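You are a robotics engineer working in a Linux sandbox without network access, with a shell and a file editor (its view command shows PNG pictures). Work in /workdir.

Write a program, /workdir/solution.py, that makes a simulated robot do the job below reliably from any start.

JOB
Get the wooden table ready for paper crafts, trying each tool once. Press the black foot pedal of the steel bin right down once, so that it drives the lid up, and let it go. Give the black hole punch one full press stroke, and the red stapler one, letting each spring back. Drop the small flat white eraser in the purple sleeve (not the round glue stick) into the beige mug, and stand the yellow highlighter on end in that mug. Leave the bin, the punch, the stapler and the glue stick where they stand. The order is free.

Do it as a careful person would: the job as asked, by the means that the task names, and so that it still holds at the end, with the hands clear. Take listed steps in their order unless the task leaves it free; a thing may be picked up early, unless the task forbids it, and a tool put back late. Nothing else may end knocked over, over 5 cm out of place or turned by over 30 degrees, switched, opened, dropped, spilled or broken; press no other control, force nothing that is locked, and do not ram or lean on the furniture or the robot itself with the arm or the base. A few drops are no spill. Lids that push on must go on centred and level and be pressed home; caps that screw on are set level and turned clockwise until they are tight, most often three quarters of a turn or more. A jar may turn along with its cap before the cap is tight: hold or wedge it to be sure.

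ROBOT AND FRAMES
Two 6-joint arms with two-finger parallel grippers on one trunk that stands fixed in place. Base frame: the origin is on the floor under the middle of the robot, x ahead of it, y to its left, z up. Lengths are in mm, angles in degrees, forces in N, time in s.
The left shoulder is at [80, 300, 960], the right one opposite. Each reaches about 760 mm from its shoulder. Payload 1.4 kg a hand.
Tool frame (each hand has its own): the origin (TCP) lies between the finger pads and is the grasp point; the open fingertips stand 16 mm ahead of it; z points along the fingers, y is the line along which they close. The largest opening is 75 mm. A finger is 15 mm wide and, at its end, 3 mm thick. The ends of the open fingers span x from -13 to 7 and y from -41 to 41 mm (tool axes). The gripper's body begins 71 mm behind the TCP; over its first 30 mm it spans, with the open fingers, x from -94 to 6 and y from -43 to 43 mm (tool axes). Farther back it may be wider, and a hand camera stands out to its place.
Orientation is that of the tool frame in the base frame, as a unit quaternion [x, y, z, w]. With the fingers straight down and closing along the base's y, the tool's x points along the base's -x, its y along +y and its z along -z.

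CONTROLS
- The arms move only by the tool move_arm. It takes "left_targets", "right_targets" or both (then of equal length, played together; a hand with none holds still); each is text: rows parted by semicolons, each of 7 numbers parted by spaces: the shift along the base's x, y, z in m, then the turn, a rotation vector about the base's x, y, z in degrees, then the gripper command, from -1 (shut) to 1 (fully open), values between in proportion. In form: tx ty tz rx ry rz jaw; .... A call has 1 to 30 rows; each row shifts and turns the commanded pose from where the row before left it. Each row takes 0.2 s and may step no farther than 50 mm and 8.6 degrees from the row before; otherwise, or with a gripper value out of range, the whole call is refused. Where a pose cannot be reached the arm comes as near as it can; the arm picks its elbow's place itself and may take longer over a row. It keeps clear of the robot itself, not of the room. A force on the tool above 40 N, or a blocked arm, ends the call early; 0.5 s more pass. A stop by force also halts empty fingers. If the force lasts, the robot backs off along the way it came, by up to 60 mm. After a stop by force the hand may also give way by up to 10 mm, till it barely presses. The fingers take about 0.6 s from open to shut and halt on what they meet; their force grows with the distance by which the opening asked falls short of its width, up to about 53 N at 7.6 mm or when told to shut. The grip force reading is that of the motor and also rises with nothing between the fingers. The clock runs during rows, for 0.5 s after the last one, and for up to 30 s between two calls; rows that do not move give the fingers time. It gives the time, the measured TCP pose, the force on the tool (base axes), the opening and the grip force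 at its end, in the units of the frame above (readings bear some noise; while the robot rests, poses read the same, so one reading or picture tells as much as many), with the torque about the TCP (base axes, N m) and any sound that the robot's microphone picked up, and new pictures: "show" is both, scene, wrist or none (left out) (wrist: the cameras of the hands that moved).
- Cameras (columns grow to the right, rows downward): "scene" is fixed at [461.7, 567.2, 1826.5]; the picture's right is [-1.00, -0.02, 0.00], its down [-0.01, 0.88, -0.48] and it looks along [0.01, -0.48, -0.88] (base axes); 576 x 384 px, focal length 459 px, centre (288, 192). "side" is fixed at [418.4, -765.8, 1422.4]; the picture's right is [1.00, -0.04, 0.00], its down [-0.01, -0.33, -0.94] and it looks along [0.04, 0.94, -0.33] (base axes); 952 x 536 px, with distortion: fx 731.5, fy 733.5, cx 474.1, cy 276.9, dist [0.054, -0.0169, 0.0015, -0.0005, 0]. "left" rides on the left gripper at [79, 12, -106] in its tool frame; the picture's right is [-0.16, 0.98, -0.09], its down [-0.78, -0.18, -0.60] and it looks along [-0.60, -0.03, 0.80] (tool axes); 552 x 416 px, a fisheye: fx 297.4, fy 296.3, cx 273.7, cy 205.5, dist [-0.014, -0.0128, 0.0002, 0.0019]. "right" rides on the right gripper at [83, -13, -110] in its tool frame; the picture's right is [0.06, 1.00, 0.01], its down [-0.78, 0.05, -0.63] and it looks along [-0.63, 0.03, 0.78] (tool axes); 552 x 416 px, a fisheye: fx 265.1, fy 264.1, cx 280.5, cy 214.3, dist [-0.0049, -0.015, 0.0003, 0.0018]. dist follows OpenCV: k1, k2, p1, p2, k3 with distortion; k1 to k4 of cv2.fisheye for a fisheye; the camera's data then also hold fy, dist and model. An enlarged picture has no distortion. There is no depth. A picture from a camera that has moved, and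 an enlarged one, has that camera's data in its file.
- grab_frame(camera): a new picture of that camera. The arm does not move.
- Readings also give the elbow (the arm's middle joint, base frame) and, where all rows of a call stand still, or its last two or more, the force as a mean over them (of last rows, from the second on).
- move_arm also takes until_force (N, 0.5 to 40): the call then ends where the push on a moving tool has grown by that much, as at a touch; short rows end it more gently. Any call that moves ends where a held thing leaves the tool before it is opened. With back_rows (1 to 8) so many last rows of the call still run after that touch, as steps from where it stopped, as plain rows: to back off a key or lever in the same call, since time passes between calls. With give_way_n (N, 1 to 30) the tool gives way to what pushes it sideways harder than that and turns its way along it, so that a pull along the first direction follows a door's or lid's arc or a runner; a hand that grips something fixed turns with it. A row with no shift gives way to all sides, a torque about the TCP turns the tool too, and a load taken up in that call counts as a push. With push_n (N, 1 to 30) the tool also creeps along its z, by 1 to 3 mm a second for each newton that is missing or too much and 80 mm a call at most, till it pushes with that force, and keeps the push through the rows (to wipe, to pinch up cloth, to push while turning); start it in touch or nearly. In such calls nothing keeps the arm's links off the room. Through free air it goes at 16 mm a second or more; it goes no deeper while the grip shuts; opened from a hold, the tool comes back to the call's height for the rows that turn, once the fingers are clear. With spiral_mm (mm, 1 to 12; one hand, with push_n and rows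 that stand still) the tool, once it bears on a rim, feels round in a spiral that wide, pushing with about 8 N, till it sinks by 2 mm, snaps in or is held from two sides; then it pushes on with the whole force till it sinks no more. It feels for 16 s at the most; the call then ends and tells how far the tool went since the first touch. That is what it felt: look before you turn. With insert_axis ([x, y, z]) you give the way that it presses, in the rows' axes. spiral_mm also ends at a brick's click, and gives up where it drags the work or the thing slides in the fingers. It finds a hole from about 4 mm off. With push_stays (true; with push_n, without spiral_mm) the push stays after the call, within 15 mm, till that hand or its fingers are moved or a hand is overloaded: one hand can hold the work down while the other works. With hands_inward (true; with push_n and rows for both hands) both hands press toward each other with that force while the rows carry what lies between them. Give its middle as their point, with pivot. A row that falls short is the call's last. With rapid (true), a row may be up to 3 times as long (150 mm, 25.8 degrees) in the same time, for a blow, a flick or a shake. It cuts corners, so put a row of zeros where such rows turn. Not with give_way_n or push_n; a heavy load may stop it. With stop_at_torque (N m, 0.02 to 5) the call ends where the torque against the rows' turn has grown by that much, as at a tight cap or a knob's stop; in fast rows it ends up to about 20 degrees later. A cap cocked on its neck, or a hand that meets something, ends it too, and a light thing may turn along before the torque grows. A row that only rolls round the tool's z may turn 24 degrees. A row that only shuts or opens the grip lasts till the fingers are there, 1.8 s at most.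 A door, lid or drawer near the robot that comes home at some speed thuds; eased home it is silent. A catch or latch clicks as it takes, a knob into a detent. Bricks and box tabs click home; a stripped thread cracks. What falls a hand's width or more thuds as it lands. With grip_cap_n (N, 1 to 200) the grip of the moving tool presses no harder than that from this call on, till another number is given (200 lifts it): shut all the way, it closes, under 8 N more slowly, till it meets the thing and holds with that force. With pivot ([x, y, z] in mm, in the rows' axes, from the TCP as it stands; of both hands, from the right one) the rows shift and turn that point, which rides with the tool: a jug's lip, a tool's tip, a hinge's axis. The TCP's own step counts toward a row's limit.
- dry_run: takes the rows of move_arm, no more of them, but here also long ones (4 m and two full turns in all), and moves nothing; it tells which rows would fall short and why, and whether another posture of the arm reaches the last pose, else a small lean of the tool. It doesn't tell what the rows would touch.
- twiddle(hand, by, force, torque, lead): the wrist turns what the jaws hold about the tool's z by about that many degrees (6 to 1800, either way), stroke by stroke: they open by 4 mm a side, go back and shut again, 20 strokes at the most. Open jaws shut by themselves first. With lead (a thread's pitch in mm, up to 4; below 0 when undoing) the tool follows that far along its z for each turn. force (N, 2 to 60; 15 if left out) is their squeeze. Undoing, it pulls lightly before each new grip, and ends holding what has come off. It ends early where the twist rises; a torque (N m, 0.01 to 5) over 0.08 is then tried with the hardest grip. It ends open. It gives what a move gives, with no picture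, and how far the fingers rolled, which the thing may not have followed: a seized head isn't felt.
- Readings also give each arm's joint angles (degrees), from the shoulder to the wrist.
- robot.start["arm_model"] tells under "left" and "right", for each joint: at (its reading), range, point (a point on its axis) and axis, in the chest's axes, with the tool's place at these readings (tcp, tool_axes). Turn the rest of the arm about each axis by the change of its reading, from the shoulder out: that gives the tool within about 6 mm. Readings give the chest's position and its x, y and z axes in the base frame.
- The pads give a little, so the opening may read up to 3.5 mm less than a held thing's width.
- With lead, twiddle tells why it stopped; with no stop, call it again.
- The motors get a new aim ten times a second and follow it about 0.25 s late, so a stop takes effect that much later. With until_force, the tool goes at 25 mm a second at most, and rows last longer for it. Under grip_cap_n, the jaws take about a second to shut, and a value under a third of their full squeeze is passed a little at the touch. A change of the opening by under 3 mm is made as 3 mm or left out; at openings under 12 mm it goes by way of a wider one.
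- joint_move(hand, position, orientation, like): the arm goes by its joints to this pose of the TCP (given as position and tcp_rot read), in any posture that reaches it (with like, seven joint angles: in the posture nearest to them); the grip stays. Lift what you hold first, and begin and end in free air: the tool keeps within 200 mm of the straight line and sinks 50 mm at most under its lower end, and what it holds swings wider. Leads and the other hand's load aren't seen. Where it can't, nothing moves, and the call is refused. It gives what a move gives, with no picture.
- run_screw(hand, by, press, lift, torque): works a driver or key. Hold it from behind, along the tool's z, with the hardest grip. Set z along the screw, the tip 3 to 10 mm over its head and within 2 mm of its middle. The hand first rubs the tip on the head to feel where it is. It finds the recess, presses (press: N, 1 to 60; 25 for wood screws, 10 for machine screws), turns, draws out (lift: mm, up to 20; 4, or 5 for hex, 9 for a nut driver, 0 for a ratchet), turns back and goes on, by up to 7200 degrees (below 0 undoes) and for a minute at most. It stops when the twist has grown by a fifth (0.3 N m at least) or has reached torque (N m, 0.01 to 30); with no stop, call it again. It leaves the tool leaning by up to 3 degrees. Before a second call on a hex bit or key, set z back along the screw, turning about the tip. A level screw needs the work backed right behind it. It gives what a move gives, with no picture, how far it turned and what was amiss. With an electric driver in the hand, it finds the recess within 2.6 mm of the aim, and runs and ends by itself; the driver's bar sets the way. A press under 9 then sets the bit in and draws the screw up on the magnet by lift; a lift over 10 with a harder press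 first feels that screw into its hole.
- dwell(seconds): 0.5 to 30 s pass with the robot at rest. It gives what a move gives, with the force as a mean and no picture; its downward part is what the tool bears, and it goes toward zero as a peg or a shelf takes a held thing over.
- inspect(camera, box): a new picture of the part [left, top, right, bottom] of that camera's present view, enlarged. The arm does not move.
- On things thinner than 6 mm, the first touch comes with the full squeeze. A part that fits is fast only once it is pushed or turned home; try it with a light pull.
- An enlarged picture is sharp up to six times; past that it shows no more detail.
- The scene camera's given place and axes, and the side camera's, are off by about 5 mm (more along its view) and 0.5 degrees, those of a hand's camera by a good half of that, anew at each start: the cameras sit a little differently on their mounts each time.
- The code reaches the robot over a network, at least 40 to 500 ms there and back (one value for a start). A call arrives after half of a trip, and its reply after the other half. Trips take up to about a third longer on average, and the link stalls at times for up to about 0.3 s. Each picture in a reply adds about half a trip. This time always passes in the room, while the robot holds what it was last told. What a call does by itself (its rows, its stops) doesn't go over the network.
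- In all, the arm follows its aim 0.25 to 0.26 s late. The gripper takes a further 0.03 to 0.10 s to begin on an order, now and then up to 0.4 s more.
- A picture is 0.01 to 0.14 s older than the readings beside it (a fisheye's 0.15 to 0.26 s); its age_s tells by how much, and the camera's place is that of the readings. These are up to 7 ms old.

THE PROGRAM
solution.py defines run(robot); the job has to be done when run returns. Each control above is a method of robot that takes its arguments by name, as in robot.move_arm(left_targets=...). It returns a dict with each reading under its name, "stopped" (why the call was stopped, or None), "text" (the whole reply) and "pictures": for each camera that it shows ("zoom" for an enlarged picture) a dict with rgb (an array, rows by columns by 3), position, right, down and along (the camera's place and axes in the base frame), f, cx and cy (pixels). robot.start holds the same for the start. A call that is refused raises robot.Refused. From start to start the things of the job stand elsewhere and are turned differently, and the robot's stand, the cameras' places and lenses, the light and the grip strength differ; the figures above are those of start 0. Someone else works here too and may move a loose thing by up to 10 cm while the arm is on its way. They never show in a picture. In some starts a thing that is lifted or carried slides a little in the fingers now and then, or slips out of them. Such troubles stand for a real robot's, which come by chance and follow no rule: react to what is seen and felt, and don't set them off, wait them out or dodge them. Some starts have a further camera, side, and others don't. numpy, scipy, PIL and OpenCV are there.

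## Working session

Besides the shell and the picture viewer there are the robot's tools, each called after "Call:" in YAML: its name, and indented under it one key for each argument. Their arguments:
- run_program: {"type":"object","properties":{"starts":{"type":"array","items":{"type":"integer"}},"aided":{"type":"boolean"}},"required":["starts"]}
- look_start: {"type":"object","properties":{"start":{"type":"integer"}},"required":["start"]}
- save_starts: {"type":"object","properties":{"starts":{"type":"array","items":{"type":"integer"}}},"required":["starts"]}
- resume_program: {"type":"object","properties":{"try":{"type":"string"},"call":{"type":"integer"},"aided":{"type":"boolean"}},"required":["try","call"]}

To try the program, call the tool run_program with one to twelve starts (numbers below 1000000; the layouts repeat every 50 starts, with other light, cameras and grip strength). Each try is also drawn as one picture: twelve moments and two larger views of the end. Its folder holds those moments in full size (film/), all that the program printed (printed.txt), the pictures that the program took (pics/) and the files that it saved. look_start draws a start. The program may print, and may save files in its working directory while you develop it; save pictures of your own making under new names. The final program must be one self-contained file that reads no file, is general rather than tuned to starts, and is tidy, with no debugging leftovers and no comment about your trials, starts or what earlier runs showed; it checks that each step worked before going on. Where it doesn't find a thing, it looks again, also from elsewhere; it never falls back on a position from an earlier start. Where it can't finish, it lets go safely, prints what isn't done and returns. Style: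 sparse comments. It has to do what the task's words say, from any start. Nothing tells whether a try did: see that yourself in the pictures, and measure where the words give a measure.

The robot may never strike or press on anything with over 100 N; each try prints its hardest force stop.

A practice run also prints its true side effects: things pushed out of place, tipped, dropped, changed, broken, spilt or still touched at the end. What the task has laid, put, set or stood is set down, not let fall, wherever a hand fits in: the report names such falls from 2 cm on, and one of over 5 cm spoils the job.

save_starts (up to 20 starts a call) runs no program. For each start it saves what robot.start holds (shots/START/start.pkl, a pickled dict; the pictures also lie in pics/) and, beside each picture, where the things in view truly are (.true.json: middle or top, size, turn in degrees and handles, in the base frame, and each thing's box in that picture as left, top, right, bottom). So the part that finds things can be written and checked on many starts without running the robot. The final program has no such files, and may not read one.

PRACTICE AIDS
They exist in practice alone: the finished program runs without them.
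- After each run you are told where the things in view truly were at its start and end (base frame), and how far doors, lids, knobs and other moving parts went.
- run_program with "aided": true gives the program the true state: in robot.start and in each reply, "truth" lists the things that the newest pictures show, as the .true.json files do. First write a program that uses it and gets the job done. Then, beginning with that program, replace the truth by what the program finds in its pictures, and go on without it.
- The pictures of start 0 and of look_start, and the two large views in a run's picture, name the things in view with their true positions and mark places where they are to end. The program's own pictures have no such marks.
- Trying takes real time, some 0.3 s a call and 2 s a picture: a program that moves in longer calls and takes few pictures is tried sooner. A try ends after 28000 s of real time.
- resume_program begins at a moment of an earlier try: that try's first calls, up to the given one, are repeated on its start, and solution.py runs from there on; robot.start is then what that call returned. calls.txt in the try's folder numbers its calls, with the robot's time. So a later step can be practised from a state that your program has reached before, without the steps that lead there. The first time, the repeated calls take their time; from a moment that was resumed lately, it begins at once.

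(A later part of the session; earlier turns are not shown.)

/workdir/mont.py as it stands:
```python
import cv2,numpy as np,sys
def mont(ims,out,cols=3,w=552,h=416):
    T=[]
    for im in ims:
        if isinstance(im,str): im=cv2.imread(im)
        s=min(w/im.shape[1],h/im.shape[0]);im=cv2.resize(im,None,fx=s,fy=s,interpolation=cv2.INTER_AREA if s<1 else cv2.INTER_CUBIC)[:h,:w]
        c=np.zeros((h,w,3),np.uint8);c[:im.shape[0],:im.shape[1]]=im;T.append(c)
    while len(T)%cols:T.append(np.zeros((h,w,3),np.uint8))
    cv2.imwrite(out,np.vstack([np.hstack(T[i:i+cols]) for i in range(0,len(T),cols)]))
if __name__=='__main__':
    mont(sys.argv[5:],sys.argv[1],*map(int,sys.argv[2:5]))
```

View /tmp/m2.png

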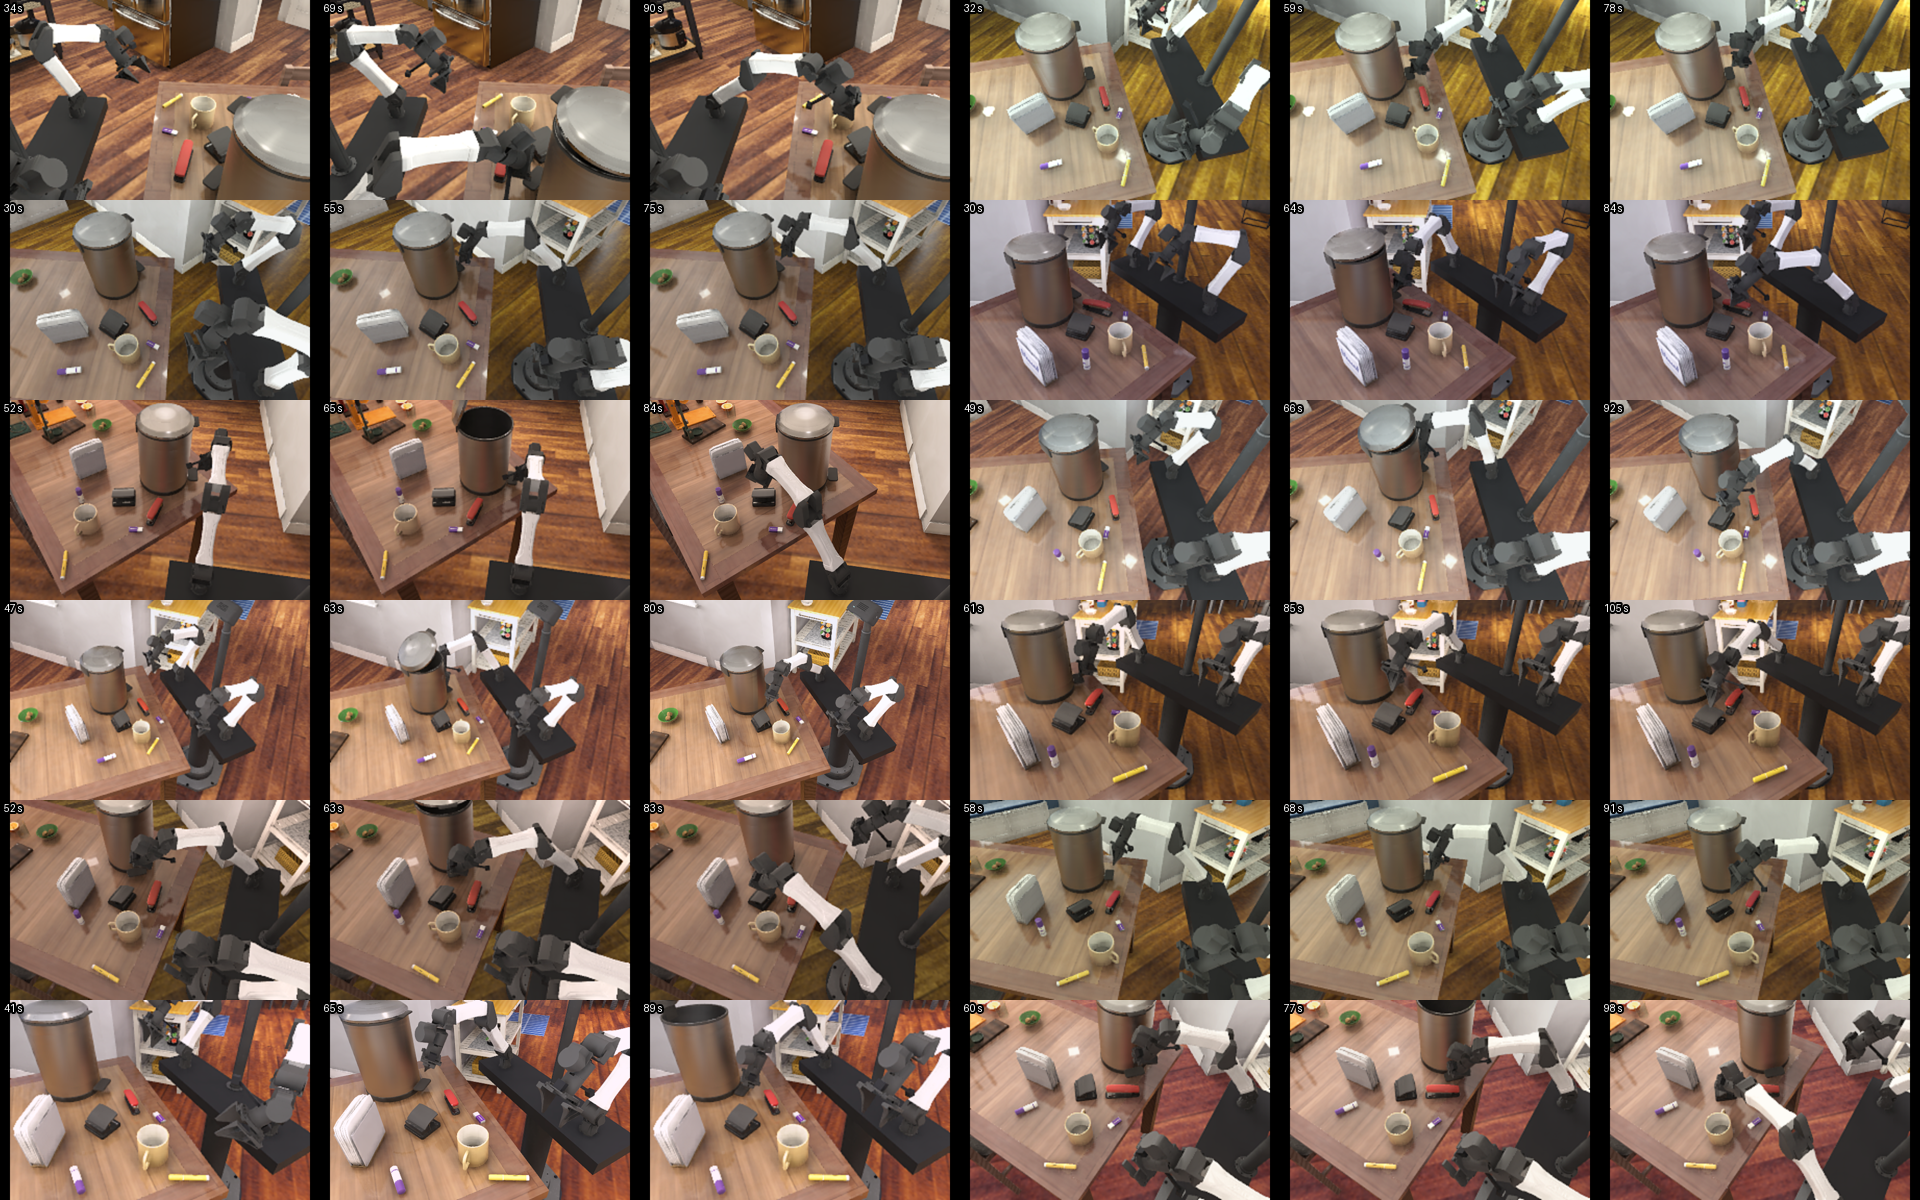

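Call:
run_program:
  starts: [401,402,404,405,407,408,410,413,414,416,417,419]

```text
start 401: the program ran to its end; ended at 232 s after 139 calls; force stops 0; side effects: none; picture: runs/035_start401/film.png
truly, at the start (base frame, mm): trash can pedal middle [714.0, -323.0, 949.0], turned to -0.0 degrees (shut 0.0, open 6.0); hole punch lever middle [757.0, 21.0, 967.0], turned to -0.0 degrees (shut 0.0, open 16.0); stapler arm middle [617.0, -59.0, 951.0], turned to -0.0 degrees (shut 0.0, open 9.0); eraser middle [549.0, 62.0, 916.0], turned -104.0 degrees; cart mug top [693.0, 140.0, 915.0], turned 71.0 degrees; highlighter middle [594.0, 293.0, 918.0], turned -141.0 degrees; stapler middle [616.0, -58.0, 926.0], turned -64.0 degrees; mug middle [699.0, 157.0, 960.0], turned 71.0 degrees
truly, at the end (base frame, mm): trash can pedal middle [714.0, -323.0, 949.0], turned to -0.0 degrees (shut 0.0, open 6.0); hole punch lever middle [757.0, 21.0, 967.0], turned to -0.0 degrees (shut 0.0, open 16.0); stapler arm middle [617.0, -59.0, 951.0], turned to -0.0 degrees (shut 0.0, open 9.0); eraser middle [693.0, 126.0, 926.0], turned -20.0 degrees; cart mug top [693.0, 140.0, 915.0], turned 71.0 degrees; highlighter middle [706.0, 146.0, 976.0], turned 94.0 degrees; stapler middle [616.0, -58.0, 926.0], turned -64.0 degrees; mug middle [699.0, 157.0, 960.0], turned 71.0 degrees
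truly, parts that move: trash can pedal turns from 0 (shut) to 6 (open) degrees: -0 at the start, -0 to 6.5 on the way, -0 at the end; hole punch lever turns from 0 (shut) to 16 (open) degrees: -0 at the start, -0 to 16 on the way, -0 at the end; stapler arm turns from 0 (shut) to 9 (open) degrees: -0 at the start, -0 to 9 on the way, -0 at the end; trash can lid turns from 0 (shut) to 94 (open) degrees: -0 at the start, -0 to 27 on the way, -0 at the end
Done.

start 402: the program ran to its end; ended at 204 s after 140 calls; force stops 0; side effects: none; picture: runs/035_start402/film.png
truly, at the start (base frame, mm): trash can pedal middle [552.0, -68.0, 933.0], turned to -0.0 degrees (shut 0.0, open 6.0); hole punch lever middle [646.0, 112.0, 951.0], turned to -0.0 degrees (shut 0.0, open 16.0); stapler arm middle [498.0, 34.0, 935.0], turned to -0.0 degrees (shut 0.0, open 9.0); eraser middle [437.0, 174.0, 899.0], turned 145.0 degrees; cart mug top [532.0, 236.0, 899.0], turned 24.0 degrees; highlighter middle [501.0, 410.0, 902.0], turned 166.0 degrees; mug middle [549.0, 243.0, 944.0], turned 24.0 degrees; stapler middle [497.0, 35.0, 910.0], turned -75.0 degrees; trash can middle [665.0, -166.0, 1066.0], turned -131.0 degrees; hole punch middle [654.0, 105.0, 913.0], turned -129.0 degrees
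truly, at the end (base frame, mm): trash can pedal middle [552.0, -68.0, 933.0], turned to -0.0 degrees (shut 0.0, open 6.0); hole punch lever middle [646.0, 112.0, 951.0], turned to -0.0 degrees (shut 0.0, open 16.0); stapler arm middle [498.0, 34.0, 935.0], turned to -0.0 degrees (shut 0.0, open 9.0); eraser middle [532.0, 237.0, 904.0], turned 178.0 degrees; cart mug top [532.0, 236.0, 899.0], turned 24.0 degrees; highlighter middle [532.0, 236.0, 949.0], turned 96.0 degrees; mug middle [549.0, 243.0, 944.0], turned 24.0 degrees; stapler middle [497.0, 35.0, 910.0], turned -75.0 degrees; trash can middle [665.0, -166.0, 1066.0], turned -131.0 degrees; hole punch middle [654.0, 105.0, 913.0], turned -129.0 degrees
truly, parts that move: trash can pedal turns from 0 (shut) to 6 (open) degrees: -0 at the start, -0 to 6.5 on the way, -0 at the end; hole punch lever turns from 0 (shut) to 16 (open) degrees: -0 at the start, -0 to 16 on the way, -0 at the end; stapler arm turns from 0 (shut) to 9 (open) degrees: -0 at the start, -0 to 9 on the way, -0 at the end; trash can lid turns from 0 (shut) to 94 (open) degrees: -0 at the start, -0 to 21.7 on the way, -0 at the end
Done.

start 404: the program ran to its end; ended at 305 s after 179 calls; force stops 0; side effects: none; picture: runs/035_start404/film.png
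truly, at the start (base frame, mm): trash can pedal middle [555.0, -235.0, 944.0], turned to -0.0 degrees (shut 0.0, open 6.0); hole punch lever middle [611.0, -107.0, 961.0], turned to -0.0 degrees (shut 0.0, open 16.0); stapler arm middle [444.0, -184.0, 947.0], turned to -0.0 degrees (shut 0.0, open 9.0); eraser middle [396.0, 43.0, 911.0], turned -131.0 degrees; cart mug top [503.0, 38.0, 910.0], turned -50.0 degrees; highlighter middle [592.0, 143.0, 913.0], turned -23.0 degrees; stapler middle [444.0, -183.0, 921.0], turned -111.0 degrees; mug middle [515.0, 24.0, 955.0], turned -50.0 degrees; trash can middle [666.0, -335.0, 1077.0], turned -132.0 degrees; hole punch middle [620.0, -102.0, 923.0], turned -62.0 degrees
truly, at the end (base frame, mm): trash can pedal middle [555.0, -235.0, 944.0], turned to -0.0 degrees (shut 0.0, open 6.0); hole punch lever middle [611.0, -107.0, 961.0], turned to -0.0 degrees (shut 0.0, open 16.0); stapler arm middle [444.0, -184.0, 947.0], turned to -0.0 degrees (shut 0.0, open 9.0); cart mug top [503.0, 38.0, 910.0], turned -50.0 degrees; highlighter middle [515.0, 53.0, 971.0], turned -33.0 degrees; stapler middle [444.0, -183.0, 921.0], turned -111.0 degrees; mug middle [515.0, 24.0, 955.0], turned -50.0 degrees; trash can middle [666.0, -335.0, 1077.0], turned -132.0 degrees; hole punch middle [620.0, -102.0, 923.0], turned -62.0 degrees; trash can lid middle [665.0, -334.0, 1268.0], turned to -0.0 degrees (shut 0.0, open 94.0)
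truly, parts that move: trash can pedal turns from 0 (shut) to 6 (open) degrees: -0 at the start, -0 to 6.5 on the way, -0 at the end; hole punch lever turns from 0 (shut) to 16 (open) degrees: -0 at the start, -0 to 16 on the way, -0 at the end; stapler arm turns from 0 (shut) to 9 (open) degrees: -0 at the start, -0 to 9 on the way, -0 at the end; trash can lid turns from 0 (shut) to 94 (open) degrees: -0 at the start, -0 to 22.9 on the way, -0 at the end
Done.

start 405: the program ran to its end; ended at 274 s after 160 calls; force stops 0; side effects: none; picture: runs/035_start405/film.png
truly, at the start (base frame, mm): trash can pedal middle [557.0, -141.0, 938.0], turned to -0.0 degrees (shut 0.0, open 6.0); hole punch lever middle [630.0, 97.0, 955.0], turned to -0.0 degrees (shut 0.0, open 16.0); stapler arm middle [486.0, 24.0, 940.0], turned to -0.0 degrees (shut 0.0, open 9.0); eraser middle [440.0, 156.0, 905.0], turned -19.0 degrees; cart mug top [533.0, 235.0, 904.0], turned -10.0 degrees; highlighter middle [434.0, 396.0, 908.0], turned 151.0 degrees; mug middle [551.0, 232.0, 949.0], turned -10.0 degrees; stapler middle [487.0, 25.0, 915.0], turned -134.0 degrees; trash can middle [685.0, -220.0, 1072.0], turned -121.0 degrees; hole punch middle [640.0, 96.0, 918.0], turned -94.0 degrees; glue stick middle [730.0, 301.0, 945.0], turned 95.0 degrees
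truly, at the end (base frame, mm): trash can pedal middle [557.0, -141.0, 938.0], turned to -0.0 degrees (shut 0.0, open 6.0); hole punch lever middle [630.0, 97.0, 955.0], turned to -0.0 degrees (shut 0.0, open 16.0); stapler arm middle [486.0, 24.0, 940.0], turned to -0.0 degrees (shut 0.0, open 9.0); eraser middle [531.0, 228.0, 910.0], turned -22.0 degrees; cart mug top [533.0, 235.0, 904.0], turned -10.0 degrees; highlighter middle [545.0, 248.0, 965.0], turned 49.0 degrees; mug middle [551.0, 232.0, 949.0], turned -10.0 degrees; stapler middle [487.0, 25.0, 915.0], turned -134.0 degrees; trash can middle [685.0, -220.0, 1072.0], turned -121.0 degrees; hole punch middle [640.0, 96.0, 918.0], turned -94.0 degrees
truly, parts that move: trash can pedal turns from 0 (shut) to 6 (open) degrees: -0 at the start, -0 to 6.5 on the way, -0 at the end; hole punch lever turns from 0 (shut) to 16 (open) degrees: -0 at the start, -0 to 16 on the way, -0 at the end; stapler arm turns from 0 (shut) to 9 (open) degrees: -0 at the start, -0 to 9 on the way, -0 at the end; trash can lid turns from 0 (shut) to 94 (open) degrees: -0 at the start, -0 to 27.2 on the way, -0 at the end
the eraser is not in the hand
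Done.

start 407: the program ran to its end; ended at 213 s after 139 calls; force stops 0; side effects: none; picture: runs/035_start407/film.png
truly, at the start (base frame, mm): trash can pedal middle [596.0, -463.0, 946.0], turned to -0.0 degrees (shut 0.0, open 6.0); hole punch lever middle [637.0, -112.0, 964.0], turned to -0.0 degrees (shut 0.0, open 16.0); stapler arm middle [503.0, -194.0, 949.0], turned to -0.0 degrees (shut 0.0, open 9.0); eraser middle [424.0, -17.0, 912.0], turned -34.0 degrees; cart mug top [553.0, 28.0, 912.0], turned 34.0 degrees; highlighter middle [463.0, 241.0, 915.0], turned -85.0 degrees; stapler middle [502.0, -193.0, 923.0], turned -52.0 degrees; mug middle [568.0, 38.0, 957.0], turned 34.0 degrees; hole punch middle [647.0, -111.0, 925.0], turned -81.0 degrees; trash can middle [709.0, -364.0, 1079.0], turned -49.0 degrees
truly, at the end (base frame, mm): trash can pedal middle [596.0, -463.0, 946.0], turned to -0.0 degrees (shut 0.0, open 6.0); hole punch lever middle [637.0, -112.0, 964.0], turned to -0.0 degrees (shut 0.0, open 16.0); stapler arm middle [503.0, -194.0, 949.0], turned to -0.0 degrees (shut 0.0, open 9.0); eraser middle [561.0, 26.0, 917.0], turned -50.0 degrees; cart mug top [553.0, 28.0, 912.0], turned 34.0 degrees; highlighter middle [536.0, 22.0, 973.0], turned -18.0 degrees; stapler middle [502.0, -193.0, 923.0], turned -52.0 degrees; mug middle [568.0, 38.0, 957.0], turned 34.0 degrees; trash can middle [709.0, -364.0, 1079.0], turned -49.0 degrees; hole punch middle [647.0, -111.0, 925.0], turned -81.0 degrees
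truly, parts that move: trash can pedal turns from 0 (shut) to 6 (open) degrees: -0 at the start, -0 to 6.5 on the way, -0 at the end; hole punch lever turns from 0 (shut) to 16 (open) degrees: -0 at the start, -0 to 16 on the way, -0 at the end; stapler arm turns from 0 (shut) to 9 (open) degrees: -0 at the start, -0 to 9 on the way, -0 at the end; trash can lid turns from 0 (shut) to 94 (open) degrees: -0 at the start, -0 to 30.6 on the way, -0 at the end
Done.

start 408: the program ran to its end; ended at 260 s after 167 calls; force stops 0; side effects: none; picture: runs/035_start408/film.png
truly, at the start (base frame, mm): trash can pedal middle [628.0, -206.0, 937.0], turned to -0.0 degrees (shut 0.0, open 6.0); hole punch lever middle [713.0, 63.0, 954.0], turned to -0.0 degrees (shut 0.0, open 16.0); stapler arm middle [569.0, -14.0, 942.0], turned to -0.0 degrees (shut 0.0, open 9.0); eraser middle [512.0, 128.0, 904.0], turned 78.0 degrees; cart mug top [637.0, 218.0, 903.0], turned 37.0 degrees; highlighter middle [618.0, 323.0, 907.0], turned 41.0 degrees; mug middle [652.0, 229.0, 948.0], turned 37.0 degrees; stapler middle [568.0, -13.0, 915.0], turned -63.0 degrees; hole punch middle [718.0, 72.0, 917.0], turned -31.0 degrees; trash can middle [778.0, -208.0, 1071.0], turned -91.0 degrees; glue stick middle [824.0, 241.0, 944.0], turned 153.0 degrees
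truly, at the end (base frame, mm): trash can pedal middle [628.0, -206.0, 937.0], turned to -0.0 degrees (shut 0.0, open 6.0); hole punch lever middle [713.0, 63.0, 954.0], turned to -0.0 degrees (shut 0.0, open 16.0); stapler arm middle [569.0, -14.0, 942.0], turned to -0.0 degrees (shut 0.0, open 9.0); eraser middle [640.0, 213.0, 909.0], turned -174.0 degrees; cart mug top [637.0, 218.0, 903.0], turned 37.0 degrees; highlighter middle [634.0, 236.0, 964.0], turned -41.0 degrees; mug middle [652.0, 229.0, 948.0], turned 37.0 degrees; stapler middle [568.0, -13.0, 915.0], turned -63.0 degrees
truly, parts that move: trash can pedal turns from 0 (shut) to 6 (open) degrees: -0 at the start, -0 to 6.5 on the way, -0 at the end; hole punch lever turns from 0 (shut) to 16 (open) degrees: -0 at the start, -0 to 16 on the way, -0 at the end; stapler arm turns from 0 (shut) to 9 (open) degrees: -0 at the start, -0 to 9 on the way, -0 at the end; trash can lid turns from 0 (shut) to 94 (open) degrees: -0 at the start, -0 to 25.4 on the way, -0 at the end
Done.

start 410: the program ran to its end; ended at 245 s after 169 calls; force stops 0; side effects: none; picture: runs/035_start410/film.png
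truly, at the start (base frame, mm): trash can pedal middle [485.0, -244.0, 933.0], turned to -0.0 degrees (shut 0.0, open 6.0); hole punch lever middle [670.0, 75.0, 949.0], turned to -0.0 degrees (shut 0.0, open 16.0); stapler arm middle [523.0, 13.0, 935.0], turned to -0.0 degrees (shut 0.0, open 9.0); eraser middle [480.0, 143.0, 900.0], turned 32.0 degrees; cart mug top [588.0, 216.0, 899.0], turned -18.0 degrees; highlighter middle [524.0, 468.0, 903.0], turned -7.0 degrees; mug middle [605.0, 211.0, 944.0], turned -18.0 degrees; trash can middle [635.0, -242.0, 1067.0], turned -89.0 degrees; stapler middle [523.0, 14.0, 910.0], turned -67.0 degrees; hole punch middle [676.0, 83.0, 912.0], turned -37.0 degrees
truly, at the end (base frame, mm): trash can pedal middle [485.0, -244.0, 933.0], turned to -0.0 degrees (shut 0.0, open 6.0); hole punch lever middle [670.0, 75.0, 949.0], turned to -0.0 degrees (shut 0.0, open 16.0); stapler arm middle [523.0, 13.0, 935.0], turned to -0.0 degrees (shut 0.0, open 9.0); eraser middle [587.0, 214.0, 905.0], turned -9.0 degrees; cart mug top [588.0, 216.0, 899.0], turned -18.0 degrees; highlighter middle [584.0, 218.0, 951.0], turned 64.0 degrees; mug middle [605.0, 211.0, 944.0], turned -18.0 degrees; trash can middle [635.0, -242.0, 1067.0], turned -89.0 degrees; trash can lid middle [634.0, -242.0, 1257.0], turned to -0.0 degrees (shut 0.0, open 94.0); stapler middle [523.0, 14.0, 910.0], turned -67.0 degrees
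truly, parts that move: trash can pedal turns from 0 (shut) to 6 (open) degrees: -0 at the start, -0 to 6.5 on the way, -0 at the end; hole punch lever turns from 0 (shut) to 16 (open) degrees: -0 at the start, -0 to 16 on the way, -0 at the end; stapler arm turns from 0 (shut) to 9 (open) degrees: -0 at the start, -0 to 9 on the way, -0 at the end; trash can lid turns from 0 (shut) to 94 (open) degrees: -0 at the start, -0 to 24.8 on the way, -0 at the end
the eraser is not in the hand
Done.

start 413: the program ran to its end; ended at 274 s after 169 calls; force stops 0; side effects: none; picture: runs/035_start413/film.png
truly, at the start (base frame, mm): trash can pedal middle [532.0, -417.0, 939.0], turned to -0.0 degrees (shut 0.0, open 6.0); hole punch lever middle [695.0, -63.0, 954.0], turned to -0.0 degrees (shut 0.0, open 16.0); stapler arm middle [520.0, -141.0, 940.0], turned to -0.0 degrees (shut 0.0, open 9.0); eraser middle [453.0, -28.0, 906.0], turned 54.0 degrees; cart mug top [590.0, 95.0, 905.0], turned 81.0 degrees; highlighter middle [532.0, 273.0, 908.0], turned -19.0 degrees; mug middle [593.0, 113.0, 950.0], turned 81.0 degrees; stapler middle [521.0, -140.0, 916.0], turned -119.0 degrees; trash can middle [648.0, -321.0, 1072.0], turned -50.0 degrees
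truly, at the end (base frame, mm): trash can pedal middle [532.0, -417.0, 939.0], turned to -0.0 degrees (shut 0.0, open 6.0); hole punch lever middle [696.0, -64.0, 954.0], turned to -0.0 degrees (shut 0.0, open 16.0); stapler arm middle [520.0, -141.0, 940.0], turned to -0.0 degrees (shut 0.0, open 9.0); eraser middle [580.0, 93.0, 911.0], turned 10.0 degrees; cart mug top [590.0, 95.0, 905.0], turned 81.0 degrees; highlighter middle [611.0, 68.0, 966.0], turned -65.0 degrees; stapler middle [521.0, -140.0, 916.0], turned -119.0 degrees; trash can middle [648.0, -321.0, 1072.0], turned -50.0 degrees; mug middle [593.0, 113.0, 950.0], turned 81.0 degrees; trash can lid middle [647.0, -322.0, 1263.0], turned to -0.0 degrees (shut 0.0, open 94.0)
truly, parts that move: trash can pedal turns from 0 (shut) to 6 (open) degrees: -0 at the start, -0 to 6.5 on the way, -0 at the end; hole punch lever turns from 0 (shut) to 16 (open) degrees: -0 at the start, -0 to 16 on the way, -0 at the end; stapler arm turns from 0 (shut) to 9 (open) degrees: -0 at the start, -0 to 9 on the way, -0 at the end; trash can lid turns from 0 (shut) to 94 (open) degrees: -0 at the start, -0 to 17.4 on the way, -0 at the end
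Done.

start 414: the program ran to its end; ended at 327 s after 170 calls; force stops 0; side effects: none; picture: runs/035_start414/film.png
truly, at the start (base frame, mm): trash can pedal middle [664.0, -172.0, 933.0], turned to -0.0 degrees (shut 0.0, open 6.0); hole punch lever middle [701.0, 5.0, 948.0], turned to -0.0 degrees (shut 0.0, open 16.0); stapler arm middle [542.0, -48.0, 934.0], turned to -0.0 degrees (shut 0.0, open 9.0); eraser middle [510.0, 134.0, 900.0], turned 121.0 degrees; cart mug top [635.0, 139.0, 899.0], turned -13.0 degrees; highlighter middle [548.0, 239.0, 902.0], turned -165.0 degrees; mug middle [652.0, 135.0, 944.0], turned -13.0 degrees; stapler middle [541.0, -47.0, 910.0], turned -54.0 degrees; trash can middle [737.0, -303.0, 1066.0], turned -151.0 degrees; hole punch middle [711.0, 4.0, 912.0], turned -95.0 degrees
truly, at the end (base frame, mm): trash can pedal middle [664.0, -173.0, 933.0], turned to -0.0 degrees (shut 0.0, open 6.0); hole punch lever middle [701.0, 5.0, 948.0], turned to -0.0 degrees (shut 0.0, open 16.0); stapler arm middle [542.0, -48.0, 934.0], turned to -0.0 degrees (shut 0.0, open 9.0); eraser middle [635.0, 134.0, 905.0], turned -159.0 degrees; cart mug top [635.0, 139.0, 899.0], turned -13.0 degrees; highlighter middle [630.0, 160.0, 960.0], turned -92.0 degrees; stapler middle [541.0, -47.0, 910.0], turned -54.0 degrees; mug middle [652.0, 135.0, 944.0], turned -13.0 degrees
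truly, parts that move: trash can pedal turns from 0 (shut) to 6 (open) degrees: -0 at the start, -0 to 6.5 on the way, -0 at the end; hole punch lever turns from 0 (shut) to 16 (open) degrees: -0 at the start, -0 to 16 on the way, -0 at the end; stapler arm turns from 0 (shut) to 9 (open) degrees: -0 at the start, -0 to 9 on the way, -0 at the end; trash can lid turns from 0 (shut) to 94 (open) degrees: -0 at the start, -0 to 39.9 on the way, -0 at the end
Done.

start 416: the program ran to its end; ended at 301 s after 160 calls; force stops 0; side effects: none; picture: runs/035_start416/film.png
truly, at the start (base frame, mm): trash can pedal middle [649.0, -38.0, 939.0], turned to -0.0 degrees (shut 0.0, open 6.0); hole punch lever middle [680.0, 160.0, 954.0], turned to -0.0 degrees (shut 0.0, open 16.0); stapler arm middle [532.0, 73.0, 942.0], turned to -0.0 degrees (shut 0.0, open 9.0); eraser middle [472.0, 252.0, 906.0], turned 156.0 degrees; cart mug top [568.0, 275.0, 905.0], turned 64.0 degrees; highlighter middle [449.0, 422.0, 909.0], turned 21.0 degrees; mug middle [576.0, 291.0, 950.0], turned 64.0 degrees; stapler middle [531.0, 75.0, 917.0], turned -53.0 degrees; hole punch middle [688.0, 165.0, 918.0], turned -59.0 degrees
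truly, at the end (base frame, mm): trash can pedal middle [649.0, -38.0, 939.0], turned to -0.0 degrees (shut 0.0, open 6.0); hole punch lever middle [680.0, 160.0, 954.0], turned to -0.0 degrees (shut 0.0, open 16.0); stapler arm middle [532.0, 73.0, 942.0], turned to -0.0 degrees (shut 0.0, open 9.0); eraser middle [562.0, 270.0, 911.0], turned 168.0 degrees; cart mug top [568.0, 275.0, 905.0], turned 64.0 degrees; highlighter middle [586.0, 289.0, 966.0], turned 40.0 degrees; mug middle [576.0, 291.0, 950.0], turned 64.0 degrees; stapler middle [531.0, 75.0, 917.0], turned -53.0 degrees
truly, parts that move: trash can pedal turns from 0 (shut) to 6 (open) degrees: -0 at the start, -0 to 6.5 on the way, -0 at the end; hole punch lever turns from 0 (shut) to 16 (open) degrees: -0 at the start, -0 to 16 on the way, -0 at the end; stapler arm turns from 0 (shut) to 9 (open) degrees: -0 at the start, -0 to 9 on the way, -0 at the end; trash can lid turns from 0 (shut) to 94 (open) degrees: -0 at the start, -0 to 15.6 on the way, -0 at the end
Done.

start 417: the program ran to its end; ended at 313 s after 188 calls; force stops 0; side effects: none; picture: runs/035_start417/film.png
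truly, at the start (base frame, mm): trash can pedal middle [519.0, -279.0, 930.0], turned to -0.0 degrees (shut 0.0, open 6.0); hole punch lever middle [661.0, -9.0, 945.0], turned to -0.0 degrees (shut 0.0, open 16.0); stapler arm middle [487.0, -63.0, 934.0], turned to -0.0 degrees (shut 0.0, open 9.0); eraser middle [458.0, 77.0, 897.0], turned -118.0 degrees; cart mug top [514.0, 189.0, 896.0], turned -44.0 degrees; highlighter middle [507.0, 388.0, 900.0], turned -171.0 degrees; mug middle [527.0, 176.0, 941.0], turned -44.0 degrees; stapler middle [488.0, -62.0, 908.0], turned -141.0 degrees; trash can middle [654.0, -214.0, 1064.0], turned -64.0 degrees
truly, at the end (base frame, mm): trash can pedal middle [519.0, -279.0, 930.0], turned to -0.0 degrees (shut 0.0, open 6.0); hole punch lever middle [661.0, -9.0, 945.0], turned to -0.0 degrees (shut 0.0, open 16.0); stapler arm middle [487.0, -63.0, 934.0], turned to -0.0 degrees (shut 0.0, open 9.0); eraser middle [519.0, 176.0, 902.0], turned -8.0 degrees; cart mug top [514.0, 189.0, 896.0], turned -44.0 degrees; highlighter middle [531.0, 201.0, 957.0], turned 13.0 degrees; mug middle [527.0, 176.0, 941.0], turned -44.0 degrees; stapler middle [488.0, -62.0, 908.0], turned -141.0 degrees; trash can middle [654.0, -214.0, 1064.0], turned -64.0 degrees; trash can lid middle [653.0, -215.0, 1254.0], turned to -0.0 degrees (shut 0.0, open 94.0)
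truly, parts that move: trash can pedal turns from 0 (shut) to 6 (open) degrees: -0 at the start, -0 to 6.5 on the way, -0 at the end; hole punch lever turns from 0 (shut) to 16 (open) degrees: -0 at the start, -0 to 16 on the way, -0 at the end; stapler arm turns from 0 (shut) to 9 (open) degrees: -0 at the start, -0 to 9 on the way, -0 at the end; trash can lid turns from 0 (shut) to 94 (open) degrees: -0 at the start, -0 to 27.6 on the way, -0 at the end
the left arm stopped in row 6 (left hand): the held thing left the tool; the commanded pose is now the measured one
Done.

start 419: the program ran to its end; ended at 286 s after 188 calls; force stops 0; side effects: none; picture: runs/035_start419/film.png
truly, at the start (base frame, mm): trash can pedal middle [556.0, -254.0, 938.0], turned to -0.0 degrees (shut 0.0, open 6.0); hole punch lever middle [684.0, 31.0, 957.0], turned to -0.0 degrees (shut 0.0, open 16.0); stapler arm middle [520.0, -38.0, 941.0], turned to -0.0 degrees (shut 0.0, open 9.0); eraser middle [481.0, 111.0, 905.0], turned 6.0 degrees; cart mug top [642.0, 227.0, 904.0], turned 54.0 degrees; highlighter middle [580.0, 350.0, 908.0], turned 64.0 degrees; stapler middle [521.0, -37.0, 916.0], turned -127.0 degrees; mug middle [653.0, 242.0, 949.0], turned 54.0 degrees; trash can middle [692.0, -191.0, 1072.0], turned -65.0 degrees
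truly, at the end (base frame, mm): trash can pedal middle [556.0, -254.0, 938.0], turned to -0.0 degrees (shut 0.0, open 6.0); hole punch lever middle [684.0, 31.0, 957.0], turned to -0.0 degrees (shut 0.0, open 16.0); stapler arm middle [520.0, -38.0, 941.0], turned to -0.0 degrees (shut 0.0, open 9.0); eraser middle [651.0, 225.0, 910.0], turned -8.0 degrees; cart mug top [642.0, 227.0, 904.0], turned 54.0 degrees; highlighter middle [653.0, 251.0, 965.0], turned 13.0 degrees; stapler middle [521.0, -37.0, 916.0], turned -128.0 degrees; mug middle [653.0, 242.0, 949.0], turned 54.0 degrees; trash can middle [692.0, -191.0, 1072.0], turned -65.0 degrees
truly, parts that move: trash can pedal turns from 0 (shut) to 6 (open) degrees: -0 at the start, -0 to 6.5 on the way, -0 at the end; hole punch lever turns from 0 (shut) to 16 (open) degrees: -0 at the start, -0 to 16 on the way, -0 at the end; stapler arm turns from 0 (shut) to 9 (open) degrees: -0 at the start, -0 to 9 on the way, -0 at the end; trash can lid turns from 0 (shut) to 94 (open) degrees: -0 at the start, -0 to 25.4 on the way, -0 at the end
the highlighter is not in the hand
Done.
```

```bash
cd /workdir && for s in 402 410; do ls runs/035_start$s/pics/*.png | tail -6; done > /tmp/l.txt; cat /tmp/l.txt | tr '\n' ' '; python3 mont.py /tmp/m1.png 4 480 360 $(cat /tmp/l.txt); tail -16 runs/035_start402/calls.txt | tr '\n' ';'; echo; tail -16 runs/035_start410/calls.txt | tr '\n' ';'
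```

```text
runs/035_start402/pics/150_zoom.png runs/035_start402/pics/151_zoom.png runs/035_start402/pics/154_left.png runs/035_start402/pics/155_scene.png runs/035_start402/pics/156_side.png runs/035_start402/pics/161_left.png runs/035_start410/pics/179_zoom.png runs/035_start410/pics/180_zoom.png runs/035_start410/pics/183_left.png runs/035_start410/pics/184_scene.png runs/035_start410/pics/185_side.png runs/035_start410/pics/190_left.png 125 186.6 s dwell;126 186.6 s grab_frame;127 186.9 s grab_frame;128 187.2 s inspect;129 187.3 s inspect;130 190.6 s move_arm;131 191.6 s move_arm;132 191.6 s grab_frame;133 191.7 s grab_frame;134 191.8 s grab_frame;135 193.9 s move_arm;136 196.9 s move_arm;137 199.7 s move_arm;138 200.8 s dwell;139 200.9 s grab_frame;140 204.3 s move_arm;
154 225.6 s dwell;155 225.7 s grab_frame;156 226.1 s grab_frame;157 226.6 s inspect;158 226.8 s inspect;159 230.4 s move_arm;160 231.4 s move_arm;161 231.5 s grab_frame;162 231.7 s grab_frame;163 231.8 s grab_frame;164 233.2 s move_arm;165 236.4 s move_arm;166 240.2 s move_arm;167 241.4 s dwell;168 241.6 s grab_frame;169 245.4 s move_arm;
```

View /tmp/m1.png

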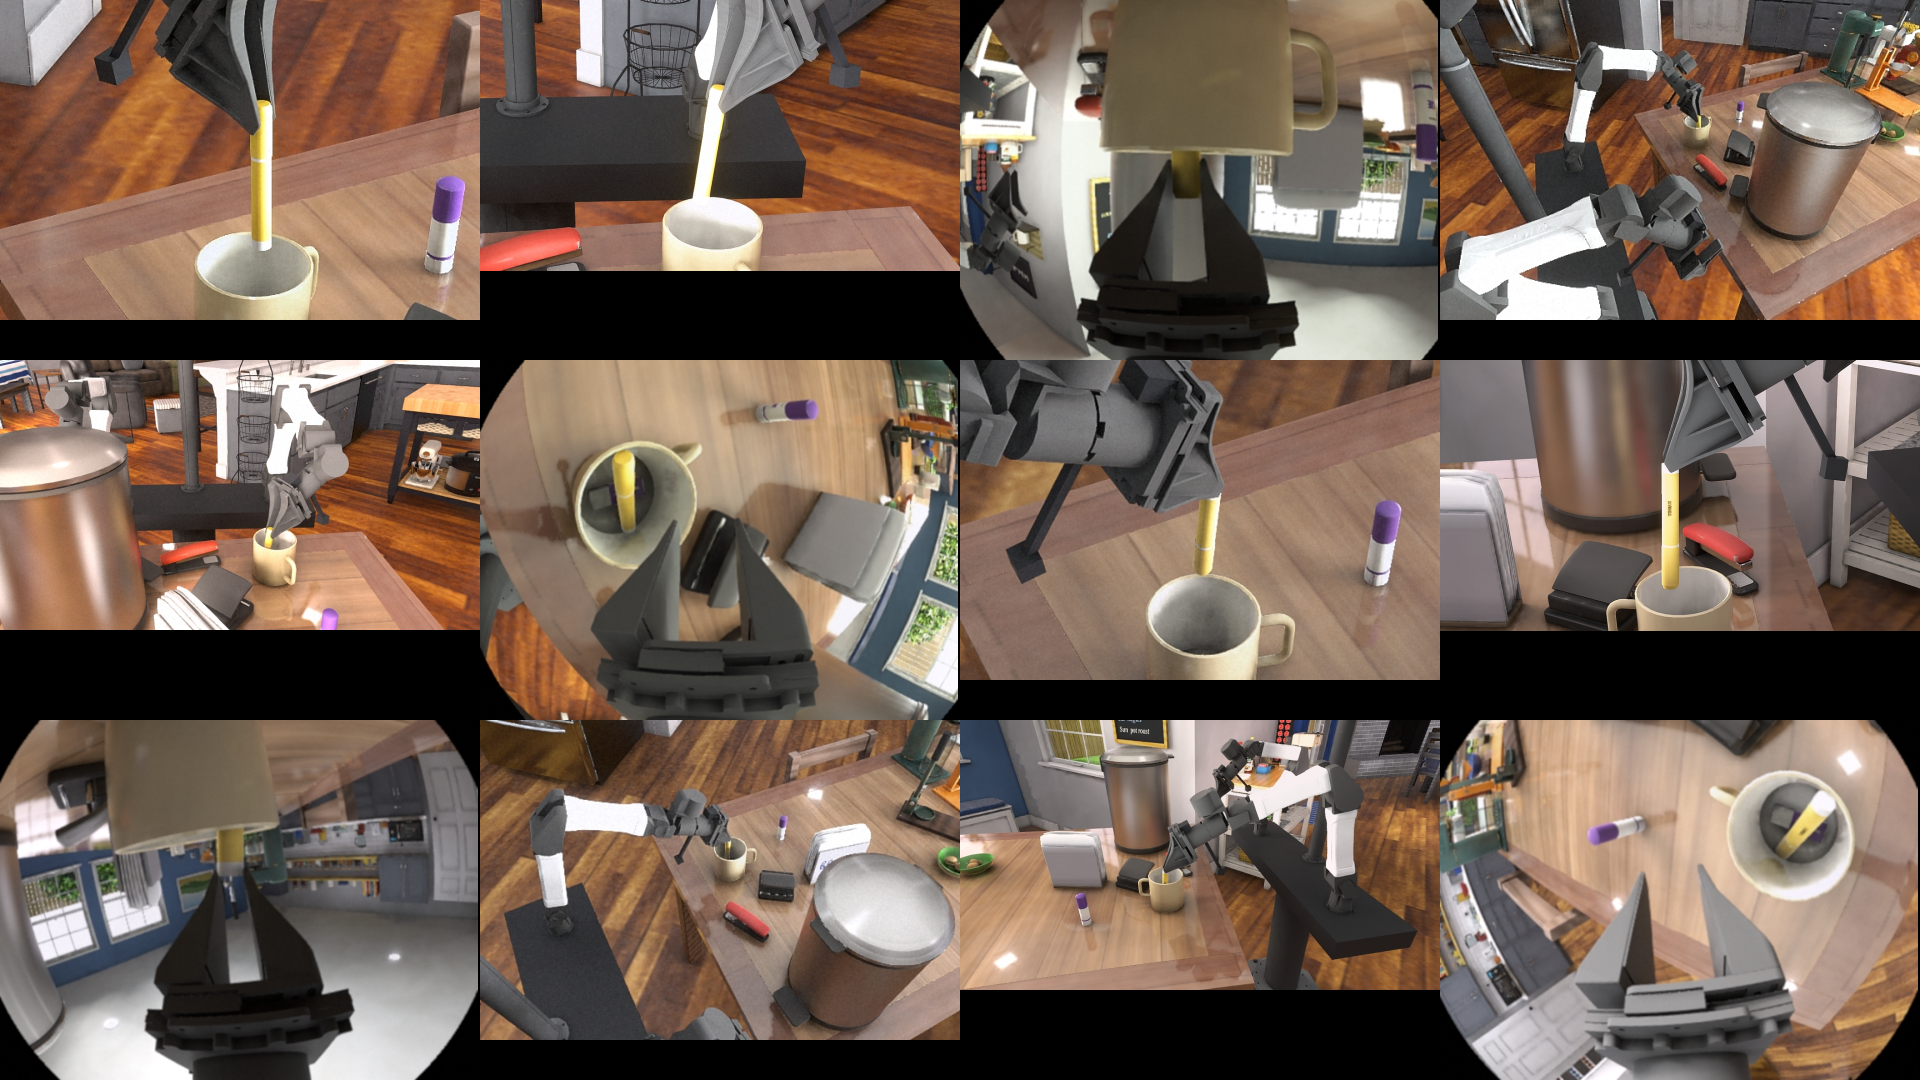

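```bash
cd /workdir && cat dev/logger.py; cat dev/sum.py; cat dev/resume.py; ls runs | cut -c1-3 | uniq -c | tr '\n' ' '
```

```text
import pickle, traceback
NO_SIDE = False
LOG = dict(views=[], truth={}, notes=[])
np.set_printoptions(precision=1, suppress=True, linewidth=190)
def note(*a):
    LOG['notes'].append(f"[{LOG.get('calls', 0)}|{len(LOG['views']) - 2}] " + ' '.join(map(str, a)))
def hook(cls, name, before=None, after=None):
    f = getattr(cls, name)
    def g(*a, **k):
        if before: before(*a, **k)
        r = f(*a, **k)
        if after: after(r, *a, **k)
        return r
    setattr(cls, name, g)
def _view(self, camera, picture):
    pic = dict(picture); pic['rgb'] = cv2.imencode('.png', picture['rgb'])[1]
    LOG['views'].append((camera, pic, [(a.reading.copy(), a.opening) for a in self.arms], dict(LOG['truth']), len(self.views), list(self.things), LOG.get('hold')))
hook(Scene, 'add_view', _view)
def _err(sc, n):
    try:
        W, z = true_things(LOG['truth']); d = sc.things[n].place - W[n].place
        return f'err({d[0]:.0f},{d[1]:.0f},{sc.table - z:.0f},{(d[2] / DEG + 180) % 360 - 180:.0f})'
    except KeyError: return ''
hook(Scene, 'find', None, lambda r, s, n, *a: note('find', n, r and s.things[n].place, _err(s, n)))
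hook(Workshop, 'all_in_place', None, lambda r, s, a, n, **k: note('in place', n, r, {k[:3]: s.scene.votes(k) for k in s.scene.things}, _err(s.scene, n)))
def _plan(p, s, n, *a):
    R = np.reshape(p.turns, (-1, 3, 3))[-1]; LOG['plan'] = p; LOG['scene'] = s.scene; LOG['hold'] = p.hold and tuple(p.hold)
    note('plan', n, p.arm.side, f'cost {p.cost:.0f} tilt {tilt(R):.0f} bank {np.arcsin(R[2, 1]) / DEG:.0f}', p.hold and round(p.hold.angle / DEG), p.direct, p.way(s.scene.table)[-1] / DEG)
hook(Workshop, 'approach', None, _plan)
def _moved(r, a, *x, **k):
    p = LOG.get('plan')
    if not p or p.arm is not a: return
    P, R = a.pose(a.q); d = P - p.goal(LOG['scene'].table)
    if length(d) > 60: return
    n = p.thing.shape.name; T = LOG['truth']; key = {BIN: 'trash can pedal', PUNCH: 'hole punch lever', STAPLER: 'stapler arm'}.get(n)
    R0 = np.reshape(p.turns, (-1, 3, 3))[-1]
    extra = (T.get(key, {}).get('now'), T.get('trash can lid', {}).get('now') if n == BIN else '', f"F={np.array(LOG.get('forces', [])[1:])}") if key else ()
    note('   at', d @ turn(2, p.thing.place[2]), f'rot {angle_between(R, R0) / DEG:.0f} lag {angle_between(R, a.pose(a.aim)[1]) / DEG:.0f} aimz {a.pose(a.aim)[0][2] - P[2]:.0f} open {a.opening}', LOG['last'].get(a.side + '_ft_force'), *extra, LOG['last'].get('sound', ''))
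    LOG['forces'] = []
hook(Arm, 'follow', None, _moved)
hook(Arm, 'rest', None, _moved)
hook(Arm, 'strained', lambda a, q, f: q.ndim == 1 and LOG.setdefault('forces', []).append(round(-f[2], 1)))
hook(Workshop, 'still_there', None, lambda r, s, a, n: r or note('GONE', n))
def _inhand(r, s, a, h):
    p, R = a.pose(a.q); T = LOG['truth']; e = ''
    if h.name in T and 'mug' in T:
        W, z = true_things(T); e = (T[h.name]['centre'] + np.r_[(s.things[MUG].place - W[MUG].place)[:2], s.table - z] - p) @ R
    note('in hand', h.name, h.middle, round(h.angle / DEG), '->', r.middle, round(r.angle / DEG), 'true', e)
hook(Scene, 'in_hand', None, _inhand)
def _floor(r, s, v, n):
    T = LOG['truth']; e = ''
    if n in T and 'mug' in T: e = np.r_[T[n]['centre'][:2] - true_things(T)[0][MUG].place[:2], T[n]['yaw'] % 360]
    note('on floor', np.r_[r[:2], r[2] / DEG], 'true', e, 'eye', v.eye - s.things[MUG].point(s.table))
hook(Scene, 'on_mug_floor', None, _floor)
hook(Scene, 'shows_in_mug', None, lambda r, s, v, n: note('shows', n, r))
hook(Workshop, 'bear_down', None, lambda r, s, p, t, a, d: note('depths', p.thing.shape.name, '' if r else 'SLID', np.array(d[2:])))
hook(Workshop, 'lay_down', lambda s: (note('LAY'), LOG.pop('plan', 0)))
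hook(Trouble, '__init__', lambda s, *a: note('TROUBLE', *a))

class Spy:
    def __init__(s, r):
        if NO_SIDE: r.start['pictures'].pop('side', 0)
        s.r = r; s.start = r.start; s.Refused = r.Refused; s.note(r.start); LOG['start'] = r.start; LOG['calls'] = 0
    def note(s, reply):
        LOG['calls'] = LOG.get('calls', 0) + 1
        for t in reply.get('truth') or []:
            o = LOG['truth'].get(t['name'])
            if o and 'size' in t and 'centre' in t and length(np.subtract(t['centre'], o['centre'])) > 4: note('      truth', t['name'], o['centre'], '->', t['centre'], t['yaw'], t['tilt'])
            LOG['truth'][t['name']] = t
        LOG['last'] = reply
        return reply
    def __getattr__(s, k):
        return lambda **kw: s.note(getattr(s.r, k)(**kw))

_run = run
def run(robot):
    try: _run(Spy(robot))
    except Exception: traceback.print_exc(limit=-3); note(traceback.format_exc())
    finally:
        LOG.pop('plan', 0); LOG.pop('scene', 0)
        pickle.dump(LOG, open('log.pkl', 'wb')); open('notes.txt', 'w').write('\n'.join(LOG['notes']) + '\n')
import sys,re,pickle,numpy as np
for p in sys.argv[1:]:
    N=open(p+'/notes.txt').read().split('\n');o=[];cur=None;mx={}
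    for l in N:
        if '] plan ' in l:
            m=re.search(r'plan (.*) (left|right) cost (\d+) tilt (\d+)',l);cur=m[1][:3];o.append(f'{cur}:{m[2][0]}{m[3]}t{m[4]}');rows=[]
        m=re.search(r'at \[(.*?)\].*\] (-?[\d.]+) .*F=\[(.+?)\]',l)
        if m: rows.append((float(m[2]),[float(x) for x in m[3].split()],float(m[1].split()[0])))
        if '] depths' in l:
            t=l.split('[')[-1].strip(' ]').split()[-1]
            if rows:
                full={'bin':6,'hol':15.7,'sta':8.9}[cur];f=[r[1][0] for r in rows if r[0]>=full]
                o[-1]+=f"({max(r[0] for r in rows)}@{f[0] if f else '!!!'} F{rows[-1][1]} x{rows[-1][2]:.0f} tr{t})"
            else: o[-1]+=f'(tr{t})'
        if re.search('TROUBLE|SLID|GONE|LAY|Error|in place.* False|shows.*False',l) or re.search(r'find (?!napk).*False',l): o.append('{'+re.sub(r'\{.*','',l)[:75]+'}')
        if 'on floor' in l: o.append(re.sub(' +',' ',l.split('on floor')[1].split('eye')[0]))
    T=pickle.load(open(p+'/log.pkl','rb'))['truth']
    if 'highlighter' in T:
        h=np.ptp(T['highlighter']['foot_top_z']);o.append(f'lean{np.degrees(np.arccos(min(1,h/123.2)))+8:.0f}' if h<121.5 else 'upright')
    print(p[5:],*o,'|',open(p+'/printed.txt').read().strip().split('\n')[-1],N[-2].split('|')[0])

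def _run(robot):
    shop = Workshop(robot)
    for arm in shop.arms: arm.get_clear()
    shop.survey()
    attempt(robot, 1, shop.take, HIGHLIGHTER, 65)
    robot.grab_frame(camera='scene')
    print('\n'.join(l[:150] for l in LOG['notes'][7:]))
_outer = run
def run(robot):
    row = '; '.join(['0 0 0 0 0 0 1'] * 4)
    start = dict(robot.move_arm(left_targets=row, right_targets=row))
    start['pictures'] = {c: robot.grab_frame(camera=c)['pictures'][c] for c in ('scene', 'side', 'left', 'right')}
    robot.start.clear(); robot.start.update(start)
    _outer(robot)
      1 003       4 004       2 005       2 006       1 007      12 008       2 009       6 010       8 011       1 012       1 013       1 014       1 015      10 016       1 017      10 018      12 019       1 020      10 021      12 022       8 023      12 024      12 025      12 026       6 027      12 028       2 029      12 030       4 031       1 032       1 033      12 034      12 035 
```

```bash
cd /workdir && python3 dev/sum.py runs/02[4-9]_* runs/030_* 2>/dev/null | grep -oE '^[0-9]+_start[0-9]+|upright|lean[0-9]+' | paste -sd' ' | sed 's/ \([0-9]*_start\)/\n\1/g' | awk '{print $2}' | sort | uniq -c | tr '\n' ';'; echo; python3 dev/sum.py runs/02[4-9]_* runs/030_* 2>/dev/null | grep -E 'lean(2[5-9]|[34][0-9])' | sed -E 's/ bin:.*era:/ era:/' | cut -c1-260; tail -22 runs/028_start*/notes.txt | tail -22 | cut -c1-200
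```

```text
      1 lean29;      1 lean35;      4 lean36;      1 lean40;      1 lean89;      2 lean90;     58 upright;
024_start159 era:l56t11 mug:l48t40  [ 4.9 -3.7 0. ] true [ 7.5 -4.1 354. ]  hig:l111t32 mug:l32t68 lean36 | Done. [138
025_start168 era:l52t10 mug:l47t35  [ 8.6 -3.9 160. ] true [ 10.1 -4.2 161. ]  hig:l83t33 mug:l34t62 lean36 | Done. [139
025_start171 era:l65t14 mug:l46t30  [ 4. -1.8 180. ] true [ 3.5 -1.7 175. ]  hig:l59t14 mug:l45t76 lean40 | Done. [141
026_start178 era:l57t20 mug:l51t45  [ 0.1 -2. 350. ] true [ 1.7 -1.6 354. ]  hig:l84t30 {[119|28] LAY} hig:l23t20 mug:l15t73 lean36 | Done. [160
026_start181 era:l62t21 mug:l56t45  [ 5.4 -3.7 0. ] true [ 7. -4.8 0. ]  hig:l100t18 mug:l38t76 lean29 | Done. [140
026_start182 era:l48t10 mug:l48t40  [ 5.6 1. 170. ] true [ 6.8 0.9 169. ]  hig:l76t25 {[119|28] GONE highlighter} {[125|31] TROUBLE the highlighter is not in the hand} hig:l114t10 {[137|34] LAY} hig:l44t20 mug:l35t68 lean36 | Done. [181
028_start220 era:l70t21 mug:l63t65  [ -1.9 -4.6 260. ] true [ 2.7 11.4 358. ]  hig:l92t20 mug:l22t76 mug:l16t75 lean35 | Done. [143tail: option used in invalid context -- 2
```

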